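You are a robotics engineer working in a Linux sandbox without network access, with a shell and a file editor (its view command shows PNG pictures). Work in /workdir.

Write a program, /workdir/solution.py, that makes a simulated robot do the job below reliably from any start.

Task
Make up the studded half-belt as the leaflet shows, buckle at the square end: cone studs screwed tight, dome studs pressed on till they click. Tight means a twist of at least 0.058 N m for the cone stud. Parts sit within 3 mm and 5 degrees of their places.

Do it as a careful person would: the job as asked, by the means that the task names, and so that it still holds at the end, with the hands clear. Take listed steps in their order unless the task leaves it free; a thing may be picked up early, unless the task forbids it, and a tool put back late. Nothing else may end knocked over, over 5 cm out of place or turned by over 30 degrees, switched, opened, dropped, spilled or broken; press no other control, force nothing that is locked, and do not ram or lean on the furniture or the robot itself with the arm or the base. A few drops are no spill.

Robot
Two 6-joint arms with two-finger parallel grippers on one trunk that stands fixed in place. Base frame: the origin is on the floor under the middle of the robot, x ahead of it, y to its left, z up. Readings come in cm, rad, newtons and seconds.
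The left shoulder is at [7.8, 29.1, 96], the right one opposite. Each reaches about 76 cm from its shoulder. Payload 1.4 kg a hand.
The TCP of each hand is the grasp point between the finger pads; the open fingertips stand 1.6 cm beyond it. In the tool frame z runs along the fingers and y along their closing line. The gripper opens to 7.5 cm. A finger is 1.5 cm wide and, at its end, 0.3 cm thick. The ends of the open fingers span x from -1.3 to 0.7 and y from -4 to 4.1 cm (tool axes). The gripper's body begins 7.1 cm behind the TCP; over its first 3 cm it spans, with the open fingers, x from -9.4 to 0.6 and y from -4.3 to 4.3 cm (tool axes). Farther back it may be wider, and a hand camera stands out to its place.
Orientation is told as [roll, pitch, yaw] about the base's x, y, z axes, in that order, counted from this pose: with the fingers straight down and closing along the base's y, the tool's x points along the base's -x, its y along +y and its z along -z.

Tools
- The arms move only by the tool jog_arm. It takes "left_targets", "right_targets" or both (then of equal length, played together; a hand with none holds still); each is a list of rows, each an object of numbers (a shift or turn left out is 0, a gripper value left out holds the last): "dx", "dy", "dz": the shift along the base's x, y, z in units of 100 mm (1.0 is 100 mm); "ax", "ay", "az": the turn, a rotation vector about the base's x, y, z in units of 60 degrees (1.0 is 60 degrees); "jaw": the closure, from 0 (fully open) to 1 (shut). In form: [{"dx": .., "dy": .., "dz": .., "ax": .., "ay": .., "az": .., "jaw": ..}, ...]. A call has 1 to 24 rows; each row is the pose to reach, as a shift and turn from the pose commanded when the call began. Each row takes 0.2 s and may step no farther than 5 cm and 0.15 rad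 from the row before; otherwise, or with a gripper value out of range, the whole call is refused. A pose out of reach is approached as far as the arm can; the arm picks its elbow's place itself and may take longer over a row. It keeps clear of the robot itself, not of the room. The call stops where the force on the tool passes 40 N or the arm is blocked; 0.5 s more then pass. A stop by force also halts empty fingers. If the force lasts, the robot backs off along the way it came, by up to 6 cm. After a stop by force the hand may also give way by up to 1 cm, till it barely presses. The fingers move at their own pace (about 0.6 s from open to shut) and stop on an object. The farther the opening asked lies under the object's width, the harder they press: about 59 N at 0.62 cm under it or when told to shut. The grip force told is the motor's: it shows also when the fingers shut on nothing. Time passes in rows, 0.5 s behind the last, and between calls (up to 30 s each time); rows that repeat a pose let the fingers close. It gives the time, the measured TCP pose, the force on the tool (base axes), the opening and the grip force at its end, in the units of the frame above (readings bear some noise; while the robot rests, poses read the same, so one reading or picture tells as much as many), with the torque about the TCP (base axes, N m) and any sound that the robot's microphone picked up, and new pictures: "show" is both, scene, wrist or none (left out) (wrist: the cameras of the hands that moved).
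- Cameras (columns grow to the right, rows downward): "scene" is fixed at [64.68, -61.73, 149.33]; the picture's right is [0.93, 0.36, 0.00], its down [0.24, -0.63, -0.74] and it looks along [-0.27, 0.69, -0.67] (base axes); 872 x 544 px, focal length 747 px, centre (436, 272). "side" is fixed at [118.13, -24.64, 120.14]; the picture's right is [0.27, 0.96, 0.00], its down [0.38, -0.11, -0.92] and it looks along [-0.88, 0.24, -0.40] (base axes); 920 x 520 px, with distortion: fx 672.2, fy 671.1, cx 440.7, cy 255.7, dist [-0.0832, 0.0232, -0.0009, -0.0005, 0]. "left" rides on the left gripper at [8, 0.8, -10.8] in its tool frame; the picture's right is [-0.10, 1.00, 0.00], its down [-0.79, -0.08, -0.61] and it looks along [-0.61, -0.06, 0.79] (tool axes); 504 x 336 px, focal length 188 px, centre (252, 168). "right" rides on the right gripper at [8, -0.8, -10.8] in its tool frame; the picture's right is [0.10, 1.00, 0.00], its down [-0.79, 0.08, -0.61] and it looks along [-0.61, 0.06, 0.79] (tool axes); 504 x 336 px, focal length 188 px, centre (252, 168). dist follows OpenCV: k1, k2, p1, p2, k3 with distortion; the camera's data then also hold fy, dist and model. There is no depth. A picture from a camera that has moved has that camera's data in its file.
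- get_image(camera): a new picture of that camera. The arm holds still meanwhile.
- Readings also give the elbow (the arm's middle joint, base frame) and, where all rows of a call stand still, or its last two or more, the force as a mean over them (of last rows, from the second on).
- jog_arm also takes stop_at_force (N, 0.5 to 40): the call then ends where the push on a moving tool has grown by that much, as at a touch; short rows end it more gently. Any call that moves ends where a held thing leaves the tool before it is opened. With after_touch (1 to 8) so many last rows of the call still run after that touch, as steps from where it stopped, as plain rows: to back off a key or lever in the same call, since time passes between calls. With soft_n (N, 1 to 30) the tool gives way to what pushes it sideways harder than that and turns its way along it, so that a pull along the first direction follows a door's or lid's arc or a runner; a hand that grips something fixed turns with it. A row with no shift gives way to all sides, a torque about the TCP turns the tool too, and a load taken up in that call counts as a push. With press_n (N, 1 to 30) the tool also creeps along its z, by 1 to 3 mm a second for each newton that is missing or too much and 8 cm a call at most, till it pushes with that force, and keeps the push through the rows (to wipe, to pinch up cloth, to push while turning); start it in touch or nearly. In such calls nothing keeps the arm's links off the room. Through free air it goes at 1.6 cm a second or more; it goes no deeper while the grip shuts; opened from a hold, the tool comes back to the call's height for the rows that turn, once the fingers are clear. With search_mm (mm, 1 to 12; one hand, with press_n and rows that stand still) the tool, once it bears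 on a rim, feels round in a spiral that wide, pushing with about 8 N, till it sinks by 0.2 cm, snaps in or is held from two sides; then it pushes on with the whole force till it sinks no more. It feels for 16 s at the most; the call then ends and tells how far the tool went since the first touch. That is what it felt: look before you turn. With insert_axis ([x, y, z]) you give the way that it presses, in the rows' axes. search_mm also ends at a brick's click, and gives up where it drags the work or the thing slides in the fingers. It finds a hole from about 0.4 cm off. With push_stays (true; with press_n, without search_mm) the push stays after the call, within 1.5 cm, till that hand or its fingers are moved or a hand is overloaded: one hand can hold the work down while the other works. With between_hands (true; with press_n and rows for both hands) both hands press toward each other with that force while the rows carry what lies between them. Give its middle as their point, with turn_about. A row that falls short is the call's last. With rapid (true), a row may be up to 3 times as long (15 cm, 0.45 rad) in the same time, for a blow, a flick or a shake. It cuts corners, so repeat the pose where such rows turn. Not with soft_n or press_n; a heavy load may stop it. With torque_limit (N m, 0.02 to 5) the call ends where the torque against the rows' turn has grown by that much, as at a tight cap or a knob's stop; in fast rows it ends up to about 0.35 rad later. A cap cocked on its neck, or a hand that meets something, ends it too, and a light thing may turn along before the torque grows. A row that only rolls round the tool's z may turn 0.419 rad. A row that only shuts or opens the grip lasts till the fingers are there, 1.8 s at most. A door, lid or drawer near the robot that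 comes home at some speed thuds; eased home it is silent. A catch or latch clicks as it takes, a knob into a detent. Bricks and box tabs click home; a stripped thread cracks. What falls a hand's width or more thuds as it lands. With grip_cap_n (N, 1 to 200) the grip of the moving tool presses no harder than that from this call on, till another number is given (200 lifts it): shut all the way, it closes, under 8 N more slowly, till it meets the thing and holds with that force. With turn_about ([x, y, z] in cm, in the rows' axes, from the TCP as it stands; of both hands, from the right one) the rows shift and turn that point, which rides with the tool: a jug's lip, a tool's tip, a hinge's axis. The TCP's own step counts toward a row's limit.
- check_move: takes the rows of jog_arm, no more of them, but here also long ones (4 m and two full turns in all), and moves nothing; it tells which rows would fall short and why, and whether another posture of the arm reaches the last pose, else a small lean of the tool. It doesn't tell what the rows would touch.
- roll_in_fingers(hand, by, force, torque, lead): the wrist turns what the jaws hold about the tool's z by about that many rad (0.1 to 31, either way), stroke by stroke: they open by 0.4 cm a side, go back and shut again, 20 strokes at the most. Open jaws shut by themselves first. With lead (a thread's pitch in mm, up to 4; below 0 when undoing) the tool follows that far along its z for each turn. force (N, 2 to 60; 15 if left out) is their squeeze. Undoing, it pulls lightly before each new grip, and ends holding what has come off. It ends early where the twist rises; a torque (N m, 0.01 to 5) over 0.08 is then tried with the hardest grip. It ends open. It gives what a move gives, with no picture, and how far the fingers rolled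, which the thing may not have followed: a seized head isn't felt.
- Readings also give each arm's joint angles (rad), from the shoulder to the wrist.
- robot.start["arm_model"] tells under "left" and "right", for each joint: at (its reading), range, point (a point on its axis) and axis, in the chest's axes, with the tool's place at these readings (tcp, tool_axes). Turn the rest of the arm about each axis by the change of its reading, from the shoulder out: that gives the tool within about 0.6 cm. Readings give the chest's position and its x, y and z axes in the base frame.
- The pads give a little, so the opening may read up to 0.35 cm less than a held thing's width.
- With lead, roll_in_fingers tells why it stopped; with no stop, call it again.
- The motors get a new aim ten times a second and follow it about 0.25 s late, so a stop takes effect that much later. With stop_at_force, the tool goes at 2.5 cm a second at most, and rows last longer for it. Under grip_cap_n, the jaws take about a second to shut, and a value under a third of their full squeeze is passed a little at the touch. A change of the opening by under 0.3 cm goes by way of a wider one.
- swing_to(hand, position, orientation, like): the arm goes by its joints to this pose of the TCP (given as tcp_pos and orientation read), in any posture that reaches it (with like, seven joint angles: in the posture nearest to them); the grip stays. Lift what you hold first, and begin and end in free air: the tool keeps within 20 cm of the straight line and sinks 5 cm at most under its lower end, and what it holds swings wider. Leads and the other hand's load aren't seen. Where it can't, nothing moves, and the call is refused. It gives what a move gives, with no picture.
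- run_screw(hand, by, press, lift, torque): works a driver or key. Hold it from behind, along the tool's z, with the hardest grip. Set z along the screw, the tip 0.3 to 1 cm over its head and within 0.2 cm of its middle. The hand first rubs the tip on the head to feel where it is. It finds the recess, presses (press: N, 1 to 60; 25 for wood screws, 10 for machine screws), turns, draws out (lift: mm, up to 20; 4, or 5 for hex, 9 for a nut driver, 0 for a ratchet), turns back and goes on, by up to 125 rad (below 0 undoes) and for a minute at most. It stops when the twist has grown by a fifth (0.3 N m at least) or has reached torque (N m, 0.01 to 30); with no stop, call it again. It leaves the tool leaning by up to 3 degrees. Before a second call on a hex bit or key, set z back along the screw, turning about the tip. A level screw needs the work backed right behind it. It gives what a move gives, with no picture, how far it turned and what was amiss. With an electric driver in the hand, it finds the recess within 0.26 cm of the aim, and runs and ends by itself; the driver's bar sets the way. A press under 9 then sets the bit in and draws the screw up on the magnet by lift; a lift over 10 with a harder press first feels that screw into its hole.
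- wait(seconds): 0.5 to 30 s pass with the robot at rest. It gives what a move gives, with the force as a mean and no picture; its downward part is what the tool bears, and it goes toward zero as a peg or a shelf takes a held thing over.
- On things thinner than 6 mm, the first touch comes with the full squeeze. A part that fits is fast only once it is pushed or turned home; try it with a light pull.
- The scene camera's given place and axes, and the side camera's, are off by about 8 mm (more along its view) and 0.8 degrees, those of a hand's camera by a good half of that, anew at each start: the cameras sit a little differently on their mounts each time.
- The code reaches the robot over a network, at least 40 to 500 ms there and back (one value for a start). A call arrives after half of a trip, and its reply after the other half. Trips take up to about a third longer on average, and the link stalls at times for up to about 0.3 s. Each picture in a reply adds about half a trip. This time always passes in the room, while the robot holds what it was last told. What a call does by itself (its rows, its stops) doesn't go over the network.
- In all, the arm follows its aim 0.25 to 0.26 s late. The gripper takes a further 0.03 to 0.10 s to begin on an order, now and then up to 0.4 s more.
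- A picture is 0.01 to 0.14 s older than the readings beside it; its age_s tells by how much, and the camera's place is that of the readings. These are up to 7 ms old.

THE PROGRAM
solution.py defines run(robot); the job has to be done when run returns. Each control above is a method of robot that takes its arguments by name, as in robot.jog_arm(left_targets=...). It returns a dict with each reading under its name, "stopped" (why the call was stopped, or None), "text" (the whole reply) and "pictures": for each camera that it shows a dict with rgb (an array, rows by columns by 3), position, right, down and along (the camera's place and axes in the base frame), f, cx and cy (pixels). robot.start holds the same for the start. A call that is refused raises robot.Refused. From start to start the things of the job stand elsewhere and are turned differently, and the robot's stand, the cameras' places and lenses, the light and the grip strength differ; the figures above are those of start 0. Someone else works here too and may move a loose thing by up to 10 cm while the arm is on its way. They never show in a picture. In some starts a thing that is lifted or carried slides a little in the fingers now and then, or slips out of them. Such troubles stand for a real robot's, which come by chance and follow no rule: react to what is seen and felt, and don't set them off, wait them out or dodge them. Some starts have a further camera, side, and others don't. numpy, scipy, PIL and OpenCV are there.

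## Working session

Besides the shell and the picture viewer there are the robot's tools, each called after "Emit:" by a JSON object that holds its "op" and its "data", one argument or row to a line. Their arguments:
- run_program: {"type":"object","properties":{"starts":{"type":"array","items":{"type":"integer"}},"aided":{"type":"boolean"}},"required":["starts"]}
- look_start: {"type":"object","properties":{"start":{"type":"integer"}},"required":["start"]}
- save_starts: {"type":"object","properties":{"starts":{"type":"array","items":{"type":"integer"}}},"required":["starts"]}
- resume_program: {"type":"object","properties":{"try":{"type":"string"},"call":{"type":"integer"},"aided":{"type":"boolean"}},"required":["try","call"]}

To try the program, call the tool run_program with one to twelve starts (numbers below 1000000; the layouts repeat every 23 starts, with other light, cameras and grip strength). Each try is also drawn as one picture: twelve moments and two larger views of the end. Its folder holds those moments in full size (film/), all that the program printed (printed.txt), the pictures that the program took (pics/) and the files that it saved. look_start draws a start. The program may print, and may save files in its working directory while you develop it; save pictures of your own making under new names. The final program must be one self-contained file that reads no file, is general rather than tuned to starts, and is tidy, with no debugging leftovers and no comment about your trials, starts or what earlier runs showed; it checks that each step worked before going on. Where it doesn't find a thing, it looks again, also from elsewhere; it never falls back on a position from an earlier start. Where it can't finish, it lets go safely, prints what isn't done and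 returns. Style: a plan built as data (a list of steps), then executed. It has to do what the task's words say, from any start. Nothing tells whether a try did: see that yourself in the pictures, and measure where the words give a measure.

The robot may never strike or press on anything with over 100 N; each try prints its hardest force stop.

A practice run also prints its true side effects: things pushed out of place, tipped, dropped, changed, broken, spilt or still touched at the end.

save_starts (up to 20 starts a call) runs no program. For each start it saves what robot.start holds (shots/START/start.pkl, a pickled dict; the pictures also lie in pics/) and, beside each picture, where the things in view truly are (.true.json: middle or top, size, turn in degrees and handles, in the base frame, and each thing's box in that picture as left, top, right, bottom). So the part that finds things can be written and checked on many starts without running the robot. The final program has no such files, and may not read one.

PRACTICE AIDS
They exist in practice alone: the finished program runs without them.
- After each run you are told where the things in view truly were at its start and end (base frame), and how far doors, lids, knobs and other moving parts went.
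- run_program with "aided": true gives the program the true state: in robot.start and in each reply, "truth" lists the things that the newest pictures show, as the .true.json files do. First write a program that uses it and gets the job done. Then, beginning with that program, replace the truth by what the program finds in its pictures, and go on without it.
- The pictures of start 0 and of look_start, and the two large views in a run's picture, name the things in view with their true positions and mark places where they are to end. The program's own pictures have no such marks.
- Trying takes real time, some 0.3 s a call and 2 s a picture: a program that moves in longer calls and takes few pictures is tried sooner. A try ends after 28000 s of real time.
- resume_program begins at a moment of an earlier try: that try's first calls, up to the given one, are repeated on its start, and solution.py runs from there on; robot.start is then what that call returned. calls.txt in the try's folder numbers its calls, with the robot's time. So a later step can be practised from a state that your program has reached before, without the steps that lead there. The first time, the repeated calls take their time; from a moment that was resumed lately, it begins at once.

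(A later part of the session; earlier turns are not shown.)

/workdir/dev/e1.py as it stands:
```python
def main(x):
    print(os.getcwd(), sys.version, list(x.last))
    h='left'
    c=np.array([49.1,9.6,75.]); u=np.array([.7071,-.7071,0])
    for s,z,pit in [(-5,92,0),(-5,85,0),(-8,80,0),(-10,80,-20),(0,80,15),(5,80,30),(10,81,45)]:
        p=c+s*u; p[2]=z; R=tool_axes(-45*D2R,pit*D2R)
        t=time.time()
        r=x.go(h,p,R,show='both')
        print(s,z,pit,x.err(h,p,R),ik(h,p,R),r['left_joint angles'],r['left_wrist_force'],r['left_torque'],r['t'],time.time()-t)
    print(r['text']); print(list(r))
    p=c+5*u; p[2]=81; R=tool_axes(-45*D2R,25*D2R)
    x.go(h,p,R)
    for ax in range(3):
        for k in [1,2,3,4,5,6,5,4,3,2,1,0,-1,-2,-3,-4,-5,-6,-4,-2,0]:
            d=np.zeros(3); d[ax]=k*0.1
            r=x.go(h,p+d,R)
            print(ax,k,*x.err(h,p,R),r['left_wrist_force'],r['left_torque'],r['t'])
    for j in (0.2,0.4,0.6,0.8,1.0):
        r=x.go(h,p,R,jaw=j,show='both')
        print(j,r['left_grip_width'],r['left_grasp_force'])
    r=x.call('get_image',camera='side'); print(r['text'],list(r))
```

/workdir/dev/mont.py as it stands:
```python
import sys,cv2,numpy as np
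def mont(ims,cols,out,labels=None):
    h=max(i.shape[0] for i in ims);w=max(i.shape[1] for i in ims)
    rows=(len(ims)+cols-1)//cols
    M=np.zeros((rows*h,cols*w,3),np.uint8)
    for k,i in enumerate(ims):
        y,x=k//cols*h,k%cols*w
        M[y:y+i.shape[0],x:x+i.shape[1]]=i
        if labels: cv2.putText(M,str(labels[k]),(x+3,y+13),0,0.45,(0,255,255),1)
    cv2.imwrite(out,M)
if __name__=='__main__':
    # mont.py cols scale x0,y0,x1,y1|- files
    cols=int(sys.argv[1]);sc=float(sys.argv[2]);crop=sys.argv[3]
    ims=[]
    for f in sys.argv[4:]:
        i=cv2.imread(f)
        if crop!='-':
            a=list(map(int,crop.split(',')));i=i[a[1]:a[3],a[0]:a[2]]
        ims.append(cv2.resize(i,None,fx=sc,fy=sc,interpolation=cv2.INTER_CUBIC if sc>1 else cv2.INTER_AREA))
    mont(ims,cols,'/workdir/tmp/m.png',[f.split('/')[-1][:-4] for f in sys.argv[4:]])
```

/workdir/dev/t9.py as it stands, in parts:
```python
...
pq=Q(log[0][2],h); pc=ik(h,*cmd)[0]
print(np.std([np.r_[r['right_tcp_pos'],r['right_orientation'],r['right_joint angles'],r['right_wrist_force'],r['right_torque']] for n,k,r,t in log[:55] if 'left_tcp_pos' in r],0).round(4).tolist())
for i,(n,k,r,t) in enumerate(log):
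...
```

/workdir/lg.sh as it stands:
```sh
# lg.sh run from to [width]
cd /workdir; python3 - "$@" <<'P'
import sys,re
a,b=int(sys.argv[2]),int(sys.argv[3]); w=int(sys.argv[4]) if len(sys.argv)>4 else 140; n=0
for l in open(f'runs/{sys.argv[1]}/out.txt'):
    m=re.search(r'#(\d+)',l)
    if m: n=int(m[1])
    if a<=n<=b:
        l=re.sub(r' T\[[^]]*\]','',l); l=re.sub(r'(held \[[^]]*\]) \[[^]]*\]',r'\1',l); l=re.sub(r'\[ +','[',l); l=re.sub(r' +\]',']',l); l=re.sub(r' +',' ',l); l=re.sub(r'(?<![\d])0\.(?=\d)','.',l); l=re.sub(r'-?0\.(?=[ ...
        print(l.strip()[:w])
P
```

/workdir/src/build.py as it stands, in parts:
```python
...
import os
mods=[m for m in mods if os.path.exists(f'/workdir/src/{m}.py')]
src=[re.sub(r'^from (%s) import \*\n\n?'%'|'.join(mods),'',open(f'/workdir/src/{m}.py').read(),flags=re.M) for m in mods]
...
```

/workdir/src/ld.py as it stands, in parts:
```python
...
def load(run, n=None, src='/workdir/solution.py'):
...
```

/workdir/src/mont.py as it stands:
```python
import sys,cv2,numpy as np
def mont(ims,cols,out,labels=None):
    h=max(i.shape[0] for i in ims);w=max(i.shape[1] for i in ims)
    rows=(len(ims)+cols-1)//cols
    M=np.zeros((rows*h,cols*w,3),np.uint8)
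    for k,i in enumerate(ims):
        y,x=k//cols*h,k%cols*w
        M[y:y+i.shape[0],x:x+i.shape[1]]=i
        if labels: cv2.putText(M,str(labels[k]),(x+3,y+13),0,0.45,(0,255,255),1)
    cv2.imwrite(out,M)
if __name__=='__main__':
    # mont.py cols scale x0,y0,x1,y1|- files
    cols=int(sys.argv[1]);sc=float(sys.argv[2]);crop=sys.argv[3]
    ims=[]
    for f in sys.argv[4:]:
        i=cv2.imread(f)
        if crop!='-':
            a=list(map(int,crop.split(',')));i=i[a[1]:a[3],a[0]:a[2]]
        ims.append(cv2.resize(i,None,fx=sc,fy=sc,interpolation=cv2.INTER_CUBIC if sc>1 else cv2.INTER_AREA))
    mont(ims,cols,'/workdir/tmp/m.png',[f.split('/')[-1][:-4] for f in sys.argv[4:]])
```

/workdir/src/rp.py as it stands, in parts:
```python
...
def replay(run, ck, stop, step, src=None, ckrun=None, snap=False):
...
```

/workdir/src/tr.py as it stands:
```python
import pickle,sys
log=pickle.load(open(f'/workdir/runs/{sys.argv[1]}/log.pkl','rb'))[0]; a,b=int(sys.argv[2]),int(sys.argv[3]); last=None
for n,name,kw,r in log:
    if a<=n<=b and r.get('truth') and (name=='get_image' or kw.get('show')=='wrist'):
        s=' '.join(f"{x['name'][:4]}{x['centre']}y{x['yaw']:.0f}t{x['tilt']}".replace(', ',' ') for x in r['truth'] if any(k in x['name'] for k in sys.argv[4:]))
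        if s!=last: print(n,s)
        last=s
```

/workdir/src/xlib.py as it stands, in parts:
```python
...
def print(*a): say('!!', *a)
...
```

```bash
cd /workdir; sh lg.sh 030_start26 353 392 150; python - <<'P'
import pickle
log=pickle.load(open('/workdir/runs/030_start26/log.pkl','rb'))[0]
for n,name,kw,r in log:
    if 321<=n<=360:
        t=[ (x['centre'],x['foot_top_z'],x['yaw']) for x in (r.get('truth') or []) if x['name']=='cone stud' and abs(x['centre'][1]-2)<1.5 and x['centre'][2]>76] if kw.get('show')=='wrist' or name=='get_image' else ''
        print(n,len(kw.get('left_targets',[])),r.get('t'),r.get('left_wrist_force'),r.get('left_torque'),r.get('left_grip_width'),r.get('left_grasp_force'),t)
P
```

```text
== cone stud -7.0 #353 t=None real=1053
strokes left 150.0 pitch 26.0
#355 l [-.03 .06 -.04] .3 M.87
#357 l [.03 .01 .01] .1 M.83
back [.13 .06 .08] fwd [-.1 .16 -.12] 2.99 1.3 888.3
#360 l [.1 .1 .16] .5 M.87
back [.09 .39 .14] fwd [.02 .12 .06] 2.57 1.27 895.3
back [.04 -.02 .06] fwd [-.18 .12 0] 2.15 1.24 902.3
back [.06 .13 -.08] fwd [-.03 .07 -.17] 1.74 1.24 909.0
back [-.05 -.07 .08] fwd [-.02 -.18 -.04] 1.32 1.3 915.9
back [-.02 -.13 -.17] fwd [-.04 .15 .14] .9 1.3 922.6
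#370 l [-.04 -.08 -.06] .4 M.88
back [.3 .08 .04] fwd [-.11 -.18 -.22] .49 1.24 929.8
#372 l [.09 -.04 -.05] .4 M.84
twist .11 False .38 .02 #376 F[-4.4 2.1 4.8] w1.24 g58.0
#378 l [-.05 .02 .05] .0 M.83
twist .11 False .36 .09 #382 F[-5. 1.5 .9] w1.24 g58.1
#384 l [.03 -.04 -.05] .2 M.82
#388 stopped in row 23 (left hand): the torque grew by the amount asked; the commanded pose is now the measured one
twist .11 True 5.92 .01 #388 F[3.4 -2.1 1.7] w1.24 g58.1
#390 stopped in row 3 (left hand): the torque grew by the amount asked; the commanded pose is now the measured one
twist .08 True 22.29 -.05 #390 F[4.8 -2.7 .5] w1.24 g58.5
#392 l [.06 -.06 -.29] .5 M.85
seat cone stud 1.0 [0 -.01 .03] .0 strap [.73 -3.69 0] -13.32 [[-.05 0 .04] foot 1.7 tilt 0 yaw -175.0]
== cone stud -11.2 #392 t=986.5 real=1228
take Grip left cost .0 pitch 14 roll 0 at [0 0 .75] from [-5.13 -17.46 0] to [-10.17 -1.11 3.17] spare 10.6 3.6
321 0 None None None None None [([50.4, 2.0, 77.9], [76.9, 78.9], -145.0)]
322 2 792.9 [-1.3, 0.6, 0.6] [0.0, 0.04, 0.03] 1.24 20.6 
323 2 794.1 [1.0, 0.0, 1.5] [-0.02, 0.01, -0.01] 1.24 21.4 
324 2 795.9 [-8.3, 4.4, 5.8] [-0.04, -0.12, -0.04] 1.24 20.5 
325 2 797.3 [-8.0, 4.4, 7.6] [-0.03, -0.15, -0.01] 1.24 21.4 
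326 2 798.5 [0.6, -1.5, 10.8] [-0.03, 0.01, 0.0] 1.24 20.9 
327 0 None None None None None [([50.4, 2.0, 77.2], [76.2, 78.3], -143.0)]
328 1 800.5 [-8.9, 6.1, 2.8] [-0.04, -0.03, 0.02] 1.24 20.5 
329 1 801.6 [-2.7, 1.7, 1.9] [-0.02, -0.05, -0.01] 1.24 21.2 
330 1 802.8 [1.0, -0.7, 1.0] [0.03, 0.02, 0.0] 2.54 0.0 
331 3 804.3 [3.3, -2.4, -1.5] [-0.01, 0.01, 0.0] 2.54 0.0 [([50.4, 2.0, 77.2], [76.2, 78.3], -143.0)]
332 12 811.2 [0.2, 0.6, 1.2] [0.02, -0.01, 0.04] 2.54 0.1 [([50.4, 2.0, 77.2], [76.2, 78.3], -143.0)]
333 6 813.9 [-5.4, 3.4, 0.8] [0.03, 0.03, 0.01] 2.54 0.1 
334 6 816.0 [-0.3, -0.1, 2.6] [-0.02, 0.02, 0.01] 2.54 0.1 
335 6 818.2 [1.8, 0.2, 1.8] [0.03, 0.08, 0.01] 2.54 0.1 
336 0 None None None None None [([50.4, 2.0, 77.2], [76.2, 78.3], -143.0)]
337 7 821.4 [0.7, 0.1, 1.5] [-0.07, -0.01, -0.05] 2.54 0.0 
338 11 824.6 [6.8, -3.3, -2.7] [0.03, 0.04, 0.03] 1.27 22.1 
339 11 827.9 [0.2, 0.9, 1.9] [-0.04, 0.03, -0.04] 2.57 0.1 [([50.4, 2.1, 77.2], [76.2, 78.2], 63.0)]
340 11 831.6 [-2.5, 0.1, -0.7] [0.08, -0.02, 0.04] 1.24 17.2 
341 11 834.8 [2.3, -0.9, 0.6] [-0.04, 0.01, -0.02] 2.54 0.1 
342 11 838.0 [-2.1, 1.6, 0.9] [-0.02, -0.05, 0.03] 1.3 21.9 
343 11 841.2 [0.4, 0.5, 2.3] [0.03, -0.01, -0.03] 2.57 0.0 
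344 12 844.6 [-7.3, 3.1, -0.4] [0.01, -0.02, 0.02] 1.3 19.5 
345 11 847.9 [-6.9, 5.2, 0.4] [-0.07, 0.02, -0.03] 2.6 0.0 
346 12 851.3 [4.6, -2.3, -0.4] [0.02, 0.03, 0.05] 1.24 14.1 
347 12 854.8 [3.1, -2.6, 0.1] [0.01, 0.07, -0.04] 2.54 0.1 
348 11 858.1 [-0.9, 1.0, 1.3] [0.08, 0.04, 0.04] 1.27 22.0 
349 11 861.3 [2.4, -1.3, 0.7] [-0.06, 0.04, -0.02] 2.57 0.1 [([50.1, 2.2, 77.0], [76.0, 78.1], 41.0)]
350 1 863.0 [-5.3, 5.7, 1.0] [-0.03, 0.04, -0.05] 3.78 0.0 
351 5 864.9 [1.1, -0.6, -3.3] [-0.02, -0.04, -0.05] 3.78 0.1 
352 18 869.4 [3.0, 0.4, 2.4] [0.02, 0.06, 0.01] 3.78 0.0 
353 0 None None None None None [([50.2, 2.2, 77.0], [76.0, 78.1], 41.0)]
354 24 878.0 [-3.8, 3.0, 1.3] [0.03, 0.01, 0.0] 2.57 0.0 
355 2 879.3 [-1.8, 0.1, 1.2] [0.03, 0.04, 0.03] 2.57 0.1 [([50.2, 2.2, 77.0], [76.0, 78.1], 41.0)]
356 6 882.0 [0.4, -0.1, 1.3] [0.02, 0.04, 0.0] 2.57 0.1 
357 0 None None None None None [([50.2, 2.2, 77.0], [76.0, 78.1], 41.0)]
358 7 885.1 [-3.5, 4.2, 1.5] [-0.06, -0.01, -0.02] 2.57 0.0 
359 11 888.3 [4.4, -1.9, -0.7] [0.05, 0.01, 0.05] 1.3 20.9 
360 11 891.6 [4.2, -2.0, 0.1] [-0.03, 0.03, -0.02] 2.6 0.0 [([50.1, 2.2, 77.0], [76.0, 78.0], -110.0)]
```

```bash
cd /workdir; sh lg.sh 030_start30 235 300 150; (cd src; python tr.py 030_start30 235 300 backing)
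```

```text
#236 l [-.01 -.07 -.3] .2 M.91
seat cone stud .96 [-.01 0 .02] .0 strap [-.06 .77 0] 1.52 [[-.01 -.01 -.02] foot 2.2 tilt 0 yaw -59.0]
strokes left 120.0 pitch 46.0
#237 l [.12 .04 .15] .2 M.93
#239 l [.05 .04 -.06] .2 M.90
back [.23 .05 -.09] fwd [1.77 .3 1.83] 5.56 1.31 507.9
#242 l [-.46 -.19 -.65] 1.2 M.79
back [-.51 -.03 -.38] fwd [1.58 .56 1.43] 5.23 1.31 515.0
back [-.03 .01 -.09] fwd [1.48 .26 1.29] 4.89 1.25 521.9
back [.43 .07 .4] fwd [1.39 .17 .73] 4.56 1.25 528.8
back [.23 .16 .33] fwd [1.18 .69 1.07] 4.22 1.25 535.5
back [.44 -.26 .37] fwd [.91 .7 .91] 3.89 1.25 542.1
#252 l [-.4 -.12 -.49] 1.1 M.79
back [-.49 .14 -.4] fwd [.87 .45 .69] 3.56 1.25 549.5
back [.02 -.36 -.03] fwd [.99 .46 .82] 3.22 1.25 556.0
back [-.11 -.12 -.14] fwd [.94 .13 .32] 2.89 1.25 562.6
back [-.22 .06 -.1] fwd [1.42 -.48 .57] 2.55 1.15 569.3
back [.06 .71 .3] fwd [-2.94 -2.42 -.71] 2.55 1.06 576.1
!! Trouble: the hand's camera does not show what it should
== cone stud 7.0 #266 t=None real=828
strokes left 110.0 pitch 42.0
#268 l [.26 -.02 .27] .5 M.93
#270 l [.02 .06 -.02] .1 M.94
back [.17 -.08 -.11] fwd [1.38 .36 1.16] 2.24 1.28 605.4
#273 l [-.21 -.02 -.15] .5 M.84
back [-.41 .04 -.15] fwd [1.13 .32 .82] 1.93 1.28 612.1
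#275 left hand out of reach, approached as far as the arm can: row 1 (row 1: the arm can't take that pose from this
back [.47 .08 -.12] #276 left hand out of reach, approached as far as the arm can: row 2 (row 2: the arm is stretched; short by 1.7 cm
fwd [1.55 .64 .1] 1.61 1.25 615.1
back [3.25 .43 10.52] #278 left hand out of reach, approached as far as the arm can: row 5 (row 5: joint 4 at its end (1 is at the should
fwd [-2.08 1.37 3.05] 1.61 1.12 621.8
#279 left hand out of reach, approached as far as the arm can: row 2 (row 2: the arm can't take that pose from this
back [-1.84 1.49 3.07] #280 left hand out of reach, approached as far as the arm can: row 22 (row 22: joint 6 at its end (1 is at the shou
fwd [-3.41 -1.65 10.61] 1.61 1.06 629.0
#281 stopped in row 6 (left hand): the force on the tool passed its limit at 40 N (the readings are from after the
!! Trouble: stopped in row 6 (left hand): the force on the tool passed its limit at 40 N (the readings are from after the stop); the commanded pose is
== cone stud 7.0 #286 t=None real=885
strokes left 110.0 pitch 42.0
#288 l [.14 -.02 .12] .2 M.88
#291 l [.07 -.08 .03] .1 M.91
back [.86 .4 .03] fwd [.41 -.26 .31] 1.3 1.25 659.9
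#294 l [-.15 -.15 -.2] .6 M.82
back [.01 -.21 -.38] fwd [.59 .19 .4] 1.0 1.28 665.9
back [-.18 -.09 -.38] fwd [.56 -.01 .37] .69 1.25 671.4
#298 l [.21 .02 .27] .6 M.86
236 back[53.2 6.6 75.6]y-44t0
242 back[53.4 6.3 75.6]y-44t0
252 back[53.4 6.4 75.6]y-44t0
262 back[54.7 9.0 75.6]y-38t0
266 
268 back[54.7 9.0 75.6]y-38t0
273 back[54.8 8.7 75.6]y-38t0
286 
288 back[53.9 9.3 75.6]y-38t0
294 back[53.8 9.4 75.6]y-39t0
298 back[53.7 9.2 75.6]y-39t0
```

```bash
cd /workdir; sh lg.sh 030_start36 31 52 150; (cd src; python tr.py 030_start36 31 52 filler strap\ rest | cut -c1-250); sh lg.sh 030_start37 32 62 150; (cd src; python tr.py 030_start37 31 62 filler); sh lg.sh 030_start41 36 77 150
```

```text
#31 l [-.06 .03 -.16] .3 M.75
seat buckle tab .57 [.01 .01 .04] .22 strap [.04 .05 0] .22 [[-.16 .02 -.03] foot .8 tilt 0 yaw -45.0]
== filler strip .0 #31 t=76.2 real=70
take Scoop right cost 11.0 pitch 30 roll -60 at [-4.38 .4 .95] from [19.04 10.66 1.17] to [-26. 8. 0] spare 2.3 8.0
#34 r [-.2 -.22 -.27] .4 M.88
#39 r [-.04 -.01 -.07] .1 M.82
#43 r [.02 -.01 .01] .1 M.83
!! Trouble: the fingers did not close on the filler strip
== filler strip .0 #51 t=None real=105
!! Trouble: no hand can take the filler strip to its place
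== filler strip .0 #52 t=None real=114
!! Trouble: no hand can take the filler strip to its place
31 fill[74.1 -7.3 75.5]y-28t0 stra[56.2 12.4 74.6]y-51t0 stra[32.7 5.2 74.6]y-58t0
34 fill[74.1 -7.3 75.5]y-28t0 stra[74.1 -7.3 74.6]y-28t0 stra[56.2 12.4 74.6]y-51t0
51 fill[75.4 -8.0 75.5]y-29t0
#32 l [.01 .04 -.16] .1 M.87
seat buckle tab .77 [-.02 -.02 -.03] .22 strap [.03 .01 0] .06 [[-.2 -.01 .06] foot .8 tilt 0 yaw -45.0]
== filler strip .0 #32 t=72.3 real=59
take Scoop left cost 11.2 pitch 20 roll -54 at [-4.28 -.4 .89] from [12.31 11.74 1.17] to [-28. 0 0] spare 4.9 5.4
#34 l [-.22 -.05 -.13] .4 M.87
#36 l [.03 -.01 .03] .1 M.85
got #41 F[6.5 -3.1 -2.5] w.51 g25.7
#42 l [-.03 .04 -.01] .2 M.90 held [0 .01 -.01] m=.78 [[.52 -.59 -.55] foot 1.7 tilt 36 yaw -90.0]
#51 l [.05 -.11 .04] .3 M.81
take Grip left cost 2.9 pitch 26 roll 0 at [0 0 .6] from [-28.1 -.18 0] to [.04 .01 1.93] spare 7.3 2.4
#53 l [-.08 .07 .04] .3 M.86
#56 l [-.02 .03 .04] .1 M.83
!! Trouble: the filler strip is not where it should be
== filler strip .0 #60 t=None real=117
take Grip left cost 2.9 pitch 26 roll 0 at [0 0 .6] from [-26.8 -1.4 0] to [.01 0 1.93] spare 7.4 2.4
#62 l [-.02 .03 0] .1 M.91
32 fill[70.0 -1.8 75.5]y-45t0
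42 fill[33.1 16.5 78.9]y-90t36
51 fill[33.1 16.5 74.3]y-87t0
#36 l [-.07 .03 -.15] .2 M.82
seat buckle tab .65 [0 0 -.02] .19 strap [-.01 .01 0] .09 [[-.18 .05 .04] foot .8 tilt 0 yaw -45.0]
== filler strip .0 #36 t=81.5 real=70
take Scoop right cost 11.1 pitch 30 roll 54 at [0 -1.19 .89] from [15.11 12.37 1.17] to [-28. 2. 0] spare 1.8 6.8
#39 r [-.12 -.04 -.4] .5 M.85
#41 r [.01 .01 0] .2 M.82
got #46 F[8.7 2.9 -3.5] w.55 g27.3
#48 r [.1 -.19 -.23] .6 M.89 held [.04 -.05 .03] m=.89 [[-.28 .64 -.38] foot 1.7 tilt 33 yaw 1.0]
#56 r [-.22 -.05 -.06] .2 M.90
take Grip left cost 3.1 pitch 34 roll 0 at [0 0 .6] from [-28.68 3.19 0] to [0 -.02 1.93] spare 5.5 3.0
#59 l [.1 .08 -.05] .6 M.85
#62 l [-.07 .05 .06] .1 M.79
got #64 F[.6 .8 -3.6] w3.54 g20.2
#65 l [-.11 .06 .02] .2 M.88 held [-.04 -.02 .03] m=.90 [[-.14 -.04 .02] foot 3.3 tilt 0 yaw -44.0]
#67 l [.02 .02 0] .1 M.88 held [0 0 -.02] m=.94 [[-.17 .03 .03] foot 2.8 tilt 0 yaw -45.0]
#75 l [0 -.04 .02] .1 M.82 held [.05 .01 -.05] m=.92 [[-.05 -.06 -.02] foot .8 tilt 0 yaw -45.0]
sunk 1.45 ahead .1 [0 -.03 .04] [0 -.05 .04] #75 F[-6.3 4.4 .1] w3.54 g21.0
#77 l [-.03 -.04 -.17] .1 M.86
seat filler strip .97 [0 -.02 .01] .26 strap [.02 -.03 0] -.02 [[-.01 .03 .01] foot .8 tilt 0 yaw -45.0]
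== ring tab 9.1 #77 t=168.2 real=139
take Grip right cost 4.7 pitch 38 roll 11 at [-.7 0 .6] from [15.09 -10.73 1.17] to [9.12 -.04 1.93] spare 10.0 2.6
```

```bash
cd /workdir/src; export OPENBLAS_NUM_THREADS=1; cat > /tmp/a.py <<'P'
import sys; sys.path.insert(0,'/workdir/src')
from rp import *
log=pickle.load(open('/workdir/runs/030_start30/log.pkl','rb'))[0]
for n,name,kw,r in log:
    if (237<=n<=246 or 268<=n<=277) and name=='jog_arm': print(n,len(kw['left_targets']),r['t'],r['left_joint angles'],r['left_wrist_force'],r['left_torque'],r['left_tcp_pos'])
    if n in (275,): print(r['text'][-400:])
G,b=replay('030_start30',210,241,7)
a=b.arms[0]; print(a.command,a.joints)
P
python /tmp/a.py | grep -v look; grep -h "strokes" ../runs/030*/out.txt | sort | uniq -c
```

```text
237 14 499.3 [0.518, 0.846, 0.0, 1.496, -0.086, 1.578, 0.028] [-2.5, 1.4, 2.3] [-0.02, 0.02, 0.02] [57.56, 0.61, 82.12]
238 6 501.8 [0.518, 0.904, 0.0, 1.51, -0.159, 1.578, 0.028] [1.5, 0.3, 1.5] [0.01, 0.04, -0.01] [57.54, 0.64, 79.39]
240 7 504.8 [0.67, 1.244, 0.0, 0.752, 0.693, 2.311, 1.077] [-7.2, 6.3, 1.3] [-0.02, 0.03, -0.05] [57.94, -0.51, 78.88]
241 11 507.9 [0.361, 1.237, 0.0, 0.724, 0.653, 0.799, -1.035] [-4.2, 2.0, 10.3] [0.06, 0.2, 0.06] [59.89, 0.15, 80.71]
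242 12 511.3 [0.672, 1.251, 0.0, 0.724, 0.721, 2.32, 1.091] [-6.4, 6.7, 1.1] [0.01, 0.01, -0.05] [58.01, -0.52, 79.23]
243 11 515.0 [0.365, 1.269, 0.0, 0.663, 0.688, 0.819, -1.038] [2.2, 1.7, 11.5] [0.03, 0.24, -0.01] [60.21, 0.06, 80.47]
244 12 518.6 [0.672, 1.279, 0.0, 0.658, 0.756, 2.318, 1.094] [-6.2, 5.7, 1.9] [0.01, -0.02, 0.0] [58.36, -0.82, 79.5]
245 12 521.9 [0.37, 1.258, 0.0, 0.689, 0.672, 0.819, -1.033] [0.1, 1.3, 16.2] [-0.01, 0.25, 0.06] [59.92, -0.09, 80.32]
246 12 525.3 [0.67, 1.272, 0.0, 0.654, 0.744, 2.313, 1.098] [-5.8, 5.3, 3.2] [0.03, 0.01, -0.05] [58.72, -1.09, 80.04]
268 6 596.9 [0.454, 0.895, 0.0, 1.351, 0.075, 1.576, 0.031] [0.5, -0.3, 1.8] [0.01, 0.05, 0.04] [59.91, 3.58, 82.27]
269 6 599.4 [0.454, 0.949, 0.0, 1.377, -0.002, 1.576, 0.026] [-4.3, 2.5, 1.1] [-0.03, -0.01, 0.05] [59.83, 3.66, 79.33]
271 6 602.2 [0.588, 1.239, 0.0, 0.735, 0.686, 2.217, 0.976] [-8.8, 7.0, 1.3] [-0.03, -0.02, -0.06] [60.06, 2.49, 79.08]
272 11 605.4 [0.33, 1.229, 0.0, 0.733, 0.637, 0.92, -0.927] [0.1, 0.5, 9.1] [-0.02, 0.16, 0.08] [61.69, 3.28, 80.24]
273 11 608.6 [0.586, 1.218, 0.0, 0.773, 0.667, 2.215, 0.976] [-8.1, 6.8, 1.7] [-0.05, 0.0, -0.07] [59.92, 2.64, 79.19]
274 10 612.1 [0.333, 1.234, 0.0, 0.731, 0.639, 0.93, -0.925] [-4.0, 2.3, 8.9] [-0.03, 0.17, 0.05] [61.57, 3.18, 79.93]
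275 10 613.7 [0.335, 1.237, 0.0, 0.752, 0.642, 0.935, -0.925] [9.3, -2.2, -2.1] [0.06, 0.02, 0.0] [60.95, 3.46, 78.94]
9, 0.014, -0.442]
right_wrist_force: [0.3, -1.5, -0.8]
right_torque: [0.02, 0.0, 0.01]
right_grip_width: 2.59
right_grasp_force: 0.0
right_joint angles: [-0.454, -0.009, 0.0, 1.815, 1.351, 1.562, -0.01]
right_elbow: [7.59, -30.79, 122.4]
left joints allow a turn about the tool's z of: [1.047, -0.349]
chest position: [0.01, 0.0, 95.99]
chest axes: [[1.0, 0.0, 0.0], [0.0, 1.0, 0.0], [0.0, 0.0, 1.0]]
276 9 615.1 [0.314, 1.461, 0.0, 0.305, 0.899, 0.843, -1.077] [-33.3, 16.2, 10.5] [-0.1, 0.26, 0.01] [62.29, 3.1, 79.16]
277 18 619.7 [0.742, 1.215, 0.0, 0.85, 0.206, 3.049, 1.518] [3.4, -4.7, -1.0] [0.01, 0.02, 0.0] [62.05, 0.6, 90.11]
  take Grip left cost 0.6 pitch 30 roll 0 at [0.   0.   0.75] from [ -0.98 -18.52   0.  ] to [6.97 1.03 2.88] spare 12.8 3.3
   got #217 F[-0.4 -0.3 -2.9] T[-0.02 -0.04  0.  ] w1.28 g22.7
    sunk 0.36 ahead 0.58 [0.08 0.01 0.42] [0.08 0.01 0.42] #232 F[-0.6  1.2 11.4] T[ 0.1   0.2  -0.05] w1.25 g22.0
    seat cone stud 0.96 [-0.01  0.    0.02] 0.0 strap [-0.06  0.77 -0.  ] 1.52 [true-est [-0.01 -0.01 -0.02] foot 2.2 tilt 0 yaw -59.0]
   strokes left 120.0 pitch 46.0
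    back [ 0.23  0.05 -0.09]
 fwd [1.77 0.3  1.83] 5.56 1.31 507.9
[ 0.36  1.25  0.74  0.71  0.84 -1.04] [ 0.36  1.24  0.73  0.65  0.8  -1.03]
      2    strokes left 110.0 pitch 42.0
      1    strokes left 110.0 pitch 46.0
      1    strokes left 120.0 pitch 46.0
      1    strokes left 140.0 pitch 38.0
      2    strokes left 150.0 pitch 26.0
      1    strokes left 155.0 pitch 22.0
      7    strokes left 160.0 pitch 14.0
      1    strokes left 160.0 pitch 26.0
      1    strokes right 100.0 pitch 46.0
      1    strokes right 115.0 pitch 46.0
      1    strokes right 120.0 pitch 42.0
      1    strokes right 120.0 pitch 46.0
      4    strokes right 160.0 pitch 14.0
      1    strokes right 90.0 pitch 46.0
```

```bash
cd /workdir; for r in 23 26 28 30 37 41; do grep -A22 -E "strokes.*pitch (38|42|46)" runs/030_start$r/out.txt | grep -E "strokes|back|look" | awk '/strokes/{n=0} {n++; if(n<=9)print}' | sed -E 's/ +/ /g' | cut -c1-80 | sed "s/^/$r /" ; done | grep -v "^30 " | head -70
```

```text
23  strokes left 110.0 pitch 46.0
23  look#176 l [0.08 0.06 0.05] 0.2 M0.92 
23  look#178 l [-0. -0. -0.02] 0.1 M0.90 
23  back [ 0.09 -0.01 0.03] fwd [-0.05 0.23 -0.03] 5.6 1.3 331.3
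23  look#181 l [ 0.01 -0.06 -0.02] 0.3 M0.80 
23  back [ 0.08 -0.14 0.04] fwd [ 0.04 0.11 -0.02] 5.29 1.22 337.9
23  back [ 0.02 0.13 -0.03] fwd [0.07 0. 0. ] 4.99 1.3 344.5
23  back [0.02 0.04 0.09] fwd [ 0.16 -0.03 0.05] 4.68 1.22 350.8
23  back [ 0.06 -0. 0.1 ] fwd [ 0.07 0.02 -0. ] 4.37 1.3 357.5
23  strokes left 140.0 pitch 38.0
23  look#251 l [0.05 0.08 0.05] 0.2 M0.91 
23  look#253 l [-0.02 0.04 -0.03] 0.1 M0.85 
23  back [ 0.11 0.05 -0.13] fwd [ 0.09 0.15 -0.16] 5.51 1.24 532.5
23  look#256 l [-0.03 -0.01 0. ] 0.4 M0.80 
23  back [ 0.03 -0.1 -0.03] fwd [ 0.01 0.18 -0.07] 5.12 1.22 540.5
23  back [ 0.03 0.02 -0.1 ] fwd [ 0.06 0.1 -0.1 ] 4.73 1.22 548.1
23  back [-0. 0.07 0.1 ] fwd [ 0.03 -0.01 0.08] 4.35 1.22 555.4
23  back [-0.06 -0.02 -0.03] fwd [ 0.01 0.03 -0.09] 3.96 1.24 562.8
37  strokes right 115.0 pitch 46.0
37  look#194 r [0.02 0.01 0.01] 0.1 M0.82 
37  look#197 r [0.09 0.03 0.01] 0.1 M0.79 
37  back [-0.01 0.19 0.04] fwd [ 0.01 -0.1 -0.13] 5.58 1.29 371.4
37  look#200 r [-0.19 0.07 0.05] 0.3 M0.81 
37  back [ 0.23 0.15 -0.01] fwd [-0.01 0.01 -0.12] 5.26 1.25 377.9
37  back [-0.07 -0.05 -0.02] fwd [-0.1 0.04 0.04] 4.94 1.29 383.9
37  back [-0.06 -0.01 0.02] fwd [-0.09 0. -0.11] 4.63 1.25 390.1
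37  back [ 0.06 0.01 -0.08] fwd [ 0.01 0. -0.02] 4.31 1.29 396.1
37  strokes right 120.0 pitch 42.0
37  look#274 r [0.06 0.03 0.12] 0.2 M0.80 
37  look#277 r [-0.02 -0.01 -0.1 ] 0.1 M0.74 
37  look#279 r [ 0.01 -0.01 0.04] 0.1 M0.76 
37  back [0.15 0.13 0.04] fwd [-0.11 -0.04 -0.19] 5.57 1.25 570.9
37  look#282 r [-0.03 0.06 0.02] 0.2 M0.84 
37  back [ 0.26 0.13 -0.1 ] fwd [-0.05 -0.02 -0.03] 5.24 1.29 577.9
37  back [-0.03 0.06 0.04] fwd [0.07 0.01 0.04] 4.9 1.29 584.1
37  back [ 0.04 -0. 0.03] fwd [-0.07 0.03 0.03] 4.57 1.25 590.3
41  strokes right 100.0 pitch 46.0
41  look#175 r [0.09 0.05 0.1 ] 0.2 M0.84 
41  look#179 r [-0.02 -0.07 0. ] 0.1 M0.84 
41  back [0.07 0.04 0.11] fwd [0.15 0.03 0.08] 5.62 1.25 365.3
41  look#182 r [-0.23 0.06 0.01] 0.2 M0.83 
41  back [-0.26 0.14 0.03] fwd [ 0.12 -0.03 -0.01] 5.34 1.25 371.4
41  back [ 0.08 0.02 -0.05] fwd [-0.15 -0.03 -0.1 ] 5.07 1.25 377.4
41  back [-0.06 0.11 0.05] fwd [-0.07 0.04 -0.17] 4.79 1.3 383.2
41  back [-0. 0. -0.08] fwd [-0.1 -0.08 -0.08] 4.51 1.3 389.0
41  strokes right 120.0 pitch 46.0
41  look#264 r [0.02 0.06 0.06] 0.1 M0.86 
41  look#268 r [-0.07 0.02 -0.08] 0.0 M0.86 
41  back [0.03 0.04 0.16] fwd [-0.13 -0.02 -0.11] 5.57 1.25 583.3
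41  look#271 r [-0.09 0.04 0.11] 0.2 M0.84 
41  back [0.21 0.23 0.12] fwd [-0.13 0.02 -0.1 ] 5.23 1.3 590.5
41  back [ 0.04 -0.02 0.04] fwd [-0.19 0.06 -0.2 ] 4.9 1.25 597.2
41  back [-0.01 0.07 -0.04] fwd [-0.07 -0.09 -0.06] 4.57 1.27 603.6
41  back [ 0.02 0.01 -0.01] fwd [-0.04 0.06 -0.04] 4.24 1.3 610.4
```

```bash
cd /workdir/src; ls ../runs/030_start30/film; grep -n -E "^ *(23[6-9]|24[0-3]|26[0-6])\b" ../runs/030_start30/calls.txt | cut -c1-80 | head; python mont.py 2 0.7 - ../runs/030_start30/v/239l.jpg ../runs/030_start30/v/242l.jpg ../runs/030_start30/v/252l.jpg $(ls ../runs/030_start30/film/* | sed -n 6p)
```

```text
00_0s.png
01_49s.png
02_90s.png
03_150s.png
04_215s.png
05_333s.png
06_464s.png
07_640s.png
08_753s.png
09_931s.png
10_1056s.png
11_1246s.png
236:236 493.4 s jog_arm
237:237 499.3 s jog_arm
238:238 501.8 s jog_arm
239:239 502.0 s get_image
240:240 504.8 s jog_arm
241:241 507.9 s jog_arm
242:242 511.3 s jog_arm
243:243 515.0 s jog_arm
260:260 572.8 s jog_arm
261:261 576.1 s jog_arm
```

View /workdir/tmp/m.png

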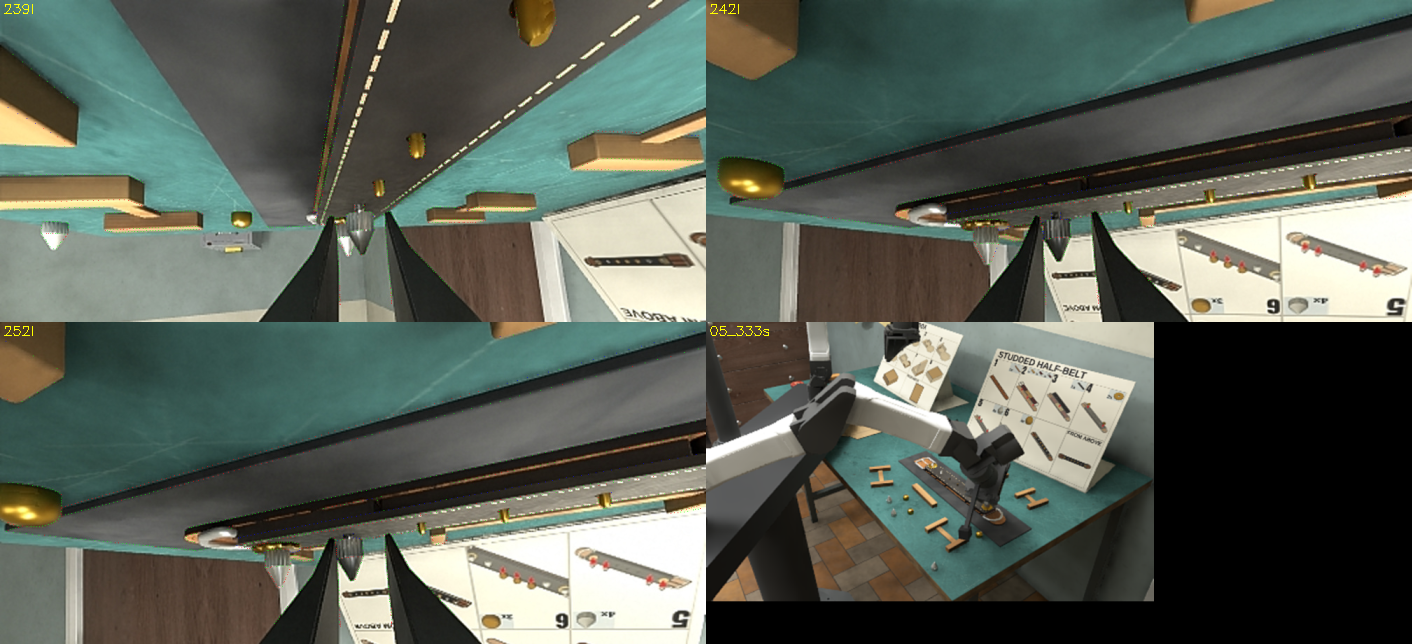

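```bash
cd /workdir/src; export OPENBLAS_NUM_THREADS=1; cat > /tmp/a.py <<'P'
import sys; sys.path.insert(0,'/workdir/src')
import pickle, numpy as np
np.set_printoptions(precision=3, suppress=True, linewidth=200)
log,looks=pickle.load(open('/workdir/runs/030_start30/log.pkl','rb'))
for l in looks:
    if 236<=l[0]<=325: print(l[0],l[2],l[4].round(2),l[6].round(2),l[8][:12])
for n,name,kw,r in log:
    if (247<=n<=262 or 292<=n<=300) and name=='jog_arm': print(n,len(kw['left_targets']),np.delete(r['left_joint angles'],2),r['left_wrist_force'],r['left_torque'],r['left_tcp_pos'],r['left_grip_width'])
P
python /tmp/a.py; grep -A12 "strokes" ../runs/030_start30/out.txt | head -14 | cut -c1-100
```

```text
236 [0.517 1.067 0.949 0.522 1.581 0.04 ] [6.49 0.88 6.31] [6.47 0.81 6.01] [-0.008  0.027 -0.024  0.067 -0.012 -0.023  0.    -0.     0.003  0.009  0.005 -0.   ]
237 [ 0.518  0.846  1.495 -0.085  1.578  0.028] [6.21 0.7  6.38] [6.33 0.74 6.53] [-0.007  0.027 -0.024  0.068 -0.012 -0.023  0.    -0.     0.003  0.008  0.005 -0.   ]
239 [ 0.518  0.904  1.511 -0.159  1.577  0.028] [6.27 0.75 3.81] [6.33 0.79 3.75] [-0.007  0.026 -0.023  0.069 -0.012 -0.023  0.    -0.     0.003  0.008  0.005 -0.   ]
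242 [0.672 1.25  0.726 0.718 2.32  1.089] [7.1  0.41 4.07] [6.63 0.22 3.42] [-0.008  0.027 -0.024  0.072 -0.014 -0.025  0.     0.     0.002  0.005  0.017 -0.   ]
252 [0.672 1.289 0.639 0.766 2.346 1.099] [7.07 0.62 3.89] [6.68 0.5  3.4 ] [-0.006  0.026 -0.024  0.073 -0.015 -0.026  0.     0.001  0.002  0.005  0.016  0.   ]
268 [0.455 0.895 1.352 0.075 1.576 0.031] [5.57 4.32 6.48] [5.84 4.31 6.76] [-0.007  0.026 -0.022  0.075 -0.015 -0.025  0.     0.001  0.001  0.003  0.016  0.   ]
270 [ 0.455  0.948  1.378 -0.003  1.576  0.026] [5.68 4.32 3.8 ] [5.7  4.39 3.78] [-0.007  0.026 -0.022  0.075 -0.015 -0.025  0.     0.001  0.001  0.003  0.016  0.   ]
273 [0.587 1.219 0.771 0.669 2.216 0.977] [6.11 3.76 3.85] [5.9  3.75 3.7 ] [-0.007  0.025 -0.022  0.076 -0.016 -0.026  0.     0.001  0.001  0.003  0.014  0.   ]
288 [0.463 0.924 1.28  0.139 1.588 0.01 ] [6.16 4.36 6.71] [6.3  4.33 6.83] [-0.008  0.025 -0.022  0.076 -0.016 -0.025  0.     0.001  0.001  0.002  0.014  0.   ]
291 [ 0.456  0.916  1.438 -0.032  1.571  0.022] [4.94 3.95 3.88] [5.01 3.87 3.91] [-0.008  0.025 -0.022  0.076 -0.016 -0.025  0.     0.001  0.001  0.002  0.014  0.   ]
294 [0.588 1.177 0.858 0.636 2.207 0.984] [5.34 3.35 3.66] [5.19 3.2  3.47] [-0.007  0.026 -0.022  0.077 -0.015 -0.026  0.     0.001  0.001  0.002  0.014  0.   ]
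298 [0.572 1.041 1.128 0.375 2.122 0.78 ] [4.9  3.3  4.04] [5.11 3.32 4.31] [-0.008  0.025 -0.022  0.078 -0.016 -0.025  0.     0.001  0.     0.001  0.015  0.   ]
305 [0.578 1.055 1.121 0.379 2.136 0.79 ] [5.03 3.15 3.77] [5.05 3.18 3.77] [-0.008  0.025 -0.022  0.078 -0.016 -0.025  0.     0.001  0.     0.001  0.015  0.   ]
311 [0.578 1.042 1.134 0.387 2.136 0.795] [4.76 3.09 4.02] [4.76 3.03 3.98] [-0.008  0.025 -0.022  0.078 -0.016 -0.025  0.     0.001  0.     0.001  0.015  0.   ]
317 [0.577 1.036 1.154 0.373 2.134 0.794] [4.52 3.02 3.79] [4.54 3.06 3.83] [-0.008  0.025 -0.022  0.078 -0.016 -0.025  0.     0.001  0.     0.001  0.015  0.   ]
325 [ 0.403  0.853  1.441  0.085  1.282 -0.325] [3.77 3.22 6.23] [3.8  3.09 6.1 ] [-0.008  0.026 -0.022  0.078 -0.015 -0.025  0.     0.001  0.001  0.001  0.014  0.   ]
247 12 [ 0.368  1.274  0.682  0.674  0.813 -1.031] [4.6, -1.2, 15.5] [0.02, 0.31, 0.07] [59.8, -0.09, 79.74] 1.25
248 12 [0.674 1.276 0.654 0.749 2.334 1.101] [-4.2, 4.3, 4.5] [-0.03, 0.03, -0.06] [58.63, -0.89, 79.95] 2.56
249 12 [ 0.367  1.267  0.672  0.698  0.843 -1.035] [2.4, 3.3, 22.2] [-0.06, 0.28, 0.11] [60.03, 0.43, 80.08] 1.25
250 12 [0.674 1.274 0.651 0.75  2.306 1.098] [-5.7, 2.9, 6.6] [-0.05, 0.07, -0.11] [58.49, -1.34, 79.99] 2.56
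251 11 [ 0.363  1.253  0.703  0.684  0.838 -1.035] [1.9, 2.9, 25.3] [-0.05, 0.28, 0.12] [59.84, 0.63, 79.91] 1.25
252 12 [0.672 1.292 0.634 0.77  2.346 1.101] [-5.6, 5.2, 3.0] [0.06, -0.01, 0.02] [58.56, -0.53, 79.66] 2.56
253 12 [ 0.365  1.276  0.665  0.71   0.831 -1.037] [1.8, 4.2, 25.9] [-0.09, 0.25, 0.1] [59.78, 0.51, 79.74] 1.25
254 12 [0.667 1.267 0.658 0.749 2.286 1.089] [-6.4, 4.1, 6.2] [0.01, 0.04, -0.08] [58.54, -1.22, 80.01] 2.56
255 11 [ 0.367  1.278  0.654  0.717  0.84  -1.038] [1.6, 4.4, 28.0] [-0.12, 0.26, 0.14] [59.88, 0.43, 79.88] 1.25
256 12 [0.665 1.269 0.663 0.744 2.299 1.087] [-7.7, 5.1, 4.3] [-0.03, 0.03, -0.09] [58.61, -0.95, 79.9] 2.56
257 11 [ 0.368  1.276  0.682  0.689  0.827 -1.031] [2.8, 2.0, 25.0] [-0.18, 0.2, 0.2] [59.6, 0.23, 79.37] 1.25
258 12 [0.665 1.267 0.665 0.745 2.307 1.089] [-7.6, 7.1, 3.6] [-0.04, -0.02, -0.06] [58.67, -0.74, 79.94] 2.56
259 11 [ 0.377  1.279  0.672  0.688  0.812 -1.059] [4.0, -3.8, 22.0] [0.06, 0.13, 0.0] [59.51, -0.55, 79.65] 1.15
260 12 [0.663 1.274 0.653 0.728 2.344 1.084] [-4.4, 6.8, 1.4] [0.08, -0.04, -0.03] [59.31, -0.47, 80.38] 2.53
261 12 [ 0.372  1.286  0.675  0.892  0.796 -0.997] [1.7, -2.8, 21.5] [0.11, -0.01, 0.07] [55.06, 1.18, 77.98] 1.06
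262 11 [0.667 1.276 0.661 0.768 2.278 1.091] [-6.9, 6.3, -0.6] [0.03, -0.06, -0.01] [57.98, -0.92, 79.16] 2.56
292 5 [0.581 1.199 0.81  0.634 2.199 0.984] [-5.0, 5.0, 2.5] [0.02, 0.04, -0.04] [60.06, 2.64, 79.25] 2.53
293 10 [ 0.332  1.168  0.873  0.604  0.923 -0.922] [-9.5, 1.7, 1.5] [-0.07, -0.01, 0.02] [59.74, 3.85, 79.28] 1.25
294 9 [0.588 1.178 0.857 0.637 2.208 0.984] [-6.0, 4.9, 0.7] [-0.04, 0.01, -0.09] [59.1, 2.91, 78.97] 2.53
295 9 [ 0.328  1.157  0.89   0.586  0.934 -0.93 ] [-6.9, 2.2, 4.3] [-0.08, 0.01, 0.09] [60.09, 4.1, 79.45] 1.28
296 9 [0.583 1.162 0.887 0.618 2.199 0.984] [-7.2, 5.9, 0.3] [-0.06, -0.01, -0.07] [59.05, 3.14, 78.96] 2.59
297 9 [ 0.33   1.161  0.887  0.592  0.925 -0.932] [-6.1, 1.1, 5.7] [0.02, 0.03, 0.06] [59.93, 3.98, 79.41] 1.25
298 8 [0.571 1.04  1.127 0.375 2.122 0.778] [-7.2, 4.3, 1.0] [-0.06, -0.04, -0.03] [58.79, 3.25, 79.58] 2.56
299 6 [0.572 1.082 1.068 0.414 2.117 0.794] [-1.9, 2.0, 1.5] [0.04, 0.05, 0.0] [59.03, 2.96, 78.84] 2.56
300 6 [0.574 1.063 1.103 0.396 2.121 0.794] [-1.0, -0.7, 1.5] [0.01, 0.04, -0.05] [58.67, 3.09, 78.96] 2.56
   strokes right 90.0 pitch 46.0
  look#140 r [-0.16 -0.16 -0.43] 0.5 M0.81 
  look#144 r [-0.04  0.04  0.01] 0.1 M0.81 
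    back [ 0.04  0.09 -0.03] fwd [-0.03 -0.16 -0.21] 5.65 1.28 284.4
  look#147 r [0.01 0.08 0.03] 0.3 M0.82 
    back [0.36 0.15 0.03] fwd [-0.01 -0.09  0.01] 5.4 1.25 290.1
    back [-0.13  0.05 -0.01] fwd [ 0.06 -0.03  0.03] 5.15 1.25 295.0
    back [ 0.02 -0.01  0.04] fwd [0.09 0.13 0.08] 4.9 1.25 300.1
    back [-0.01  0.01  0.07] fwd [-0.1   0.05  0.02] 4.65 1.25 305.3
    back [-0.05  0.06 -0.01] fwd [-0.04  0.1  -0.04] 4.4 1.25 310.0
  look#157 r [ 0.   -0.02  0.  ] 0.1 M0.83 
    back [ 0.17 -0.31 -0.02] fwd [-0.02 -0.16 -0.05] 4.15 1.25 315.7
    back [ 0.03 -0.07  0.05] fwd [0.1  0.06 0.08] 3.9 1.25 320.4
--
```

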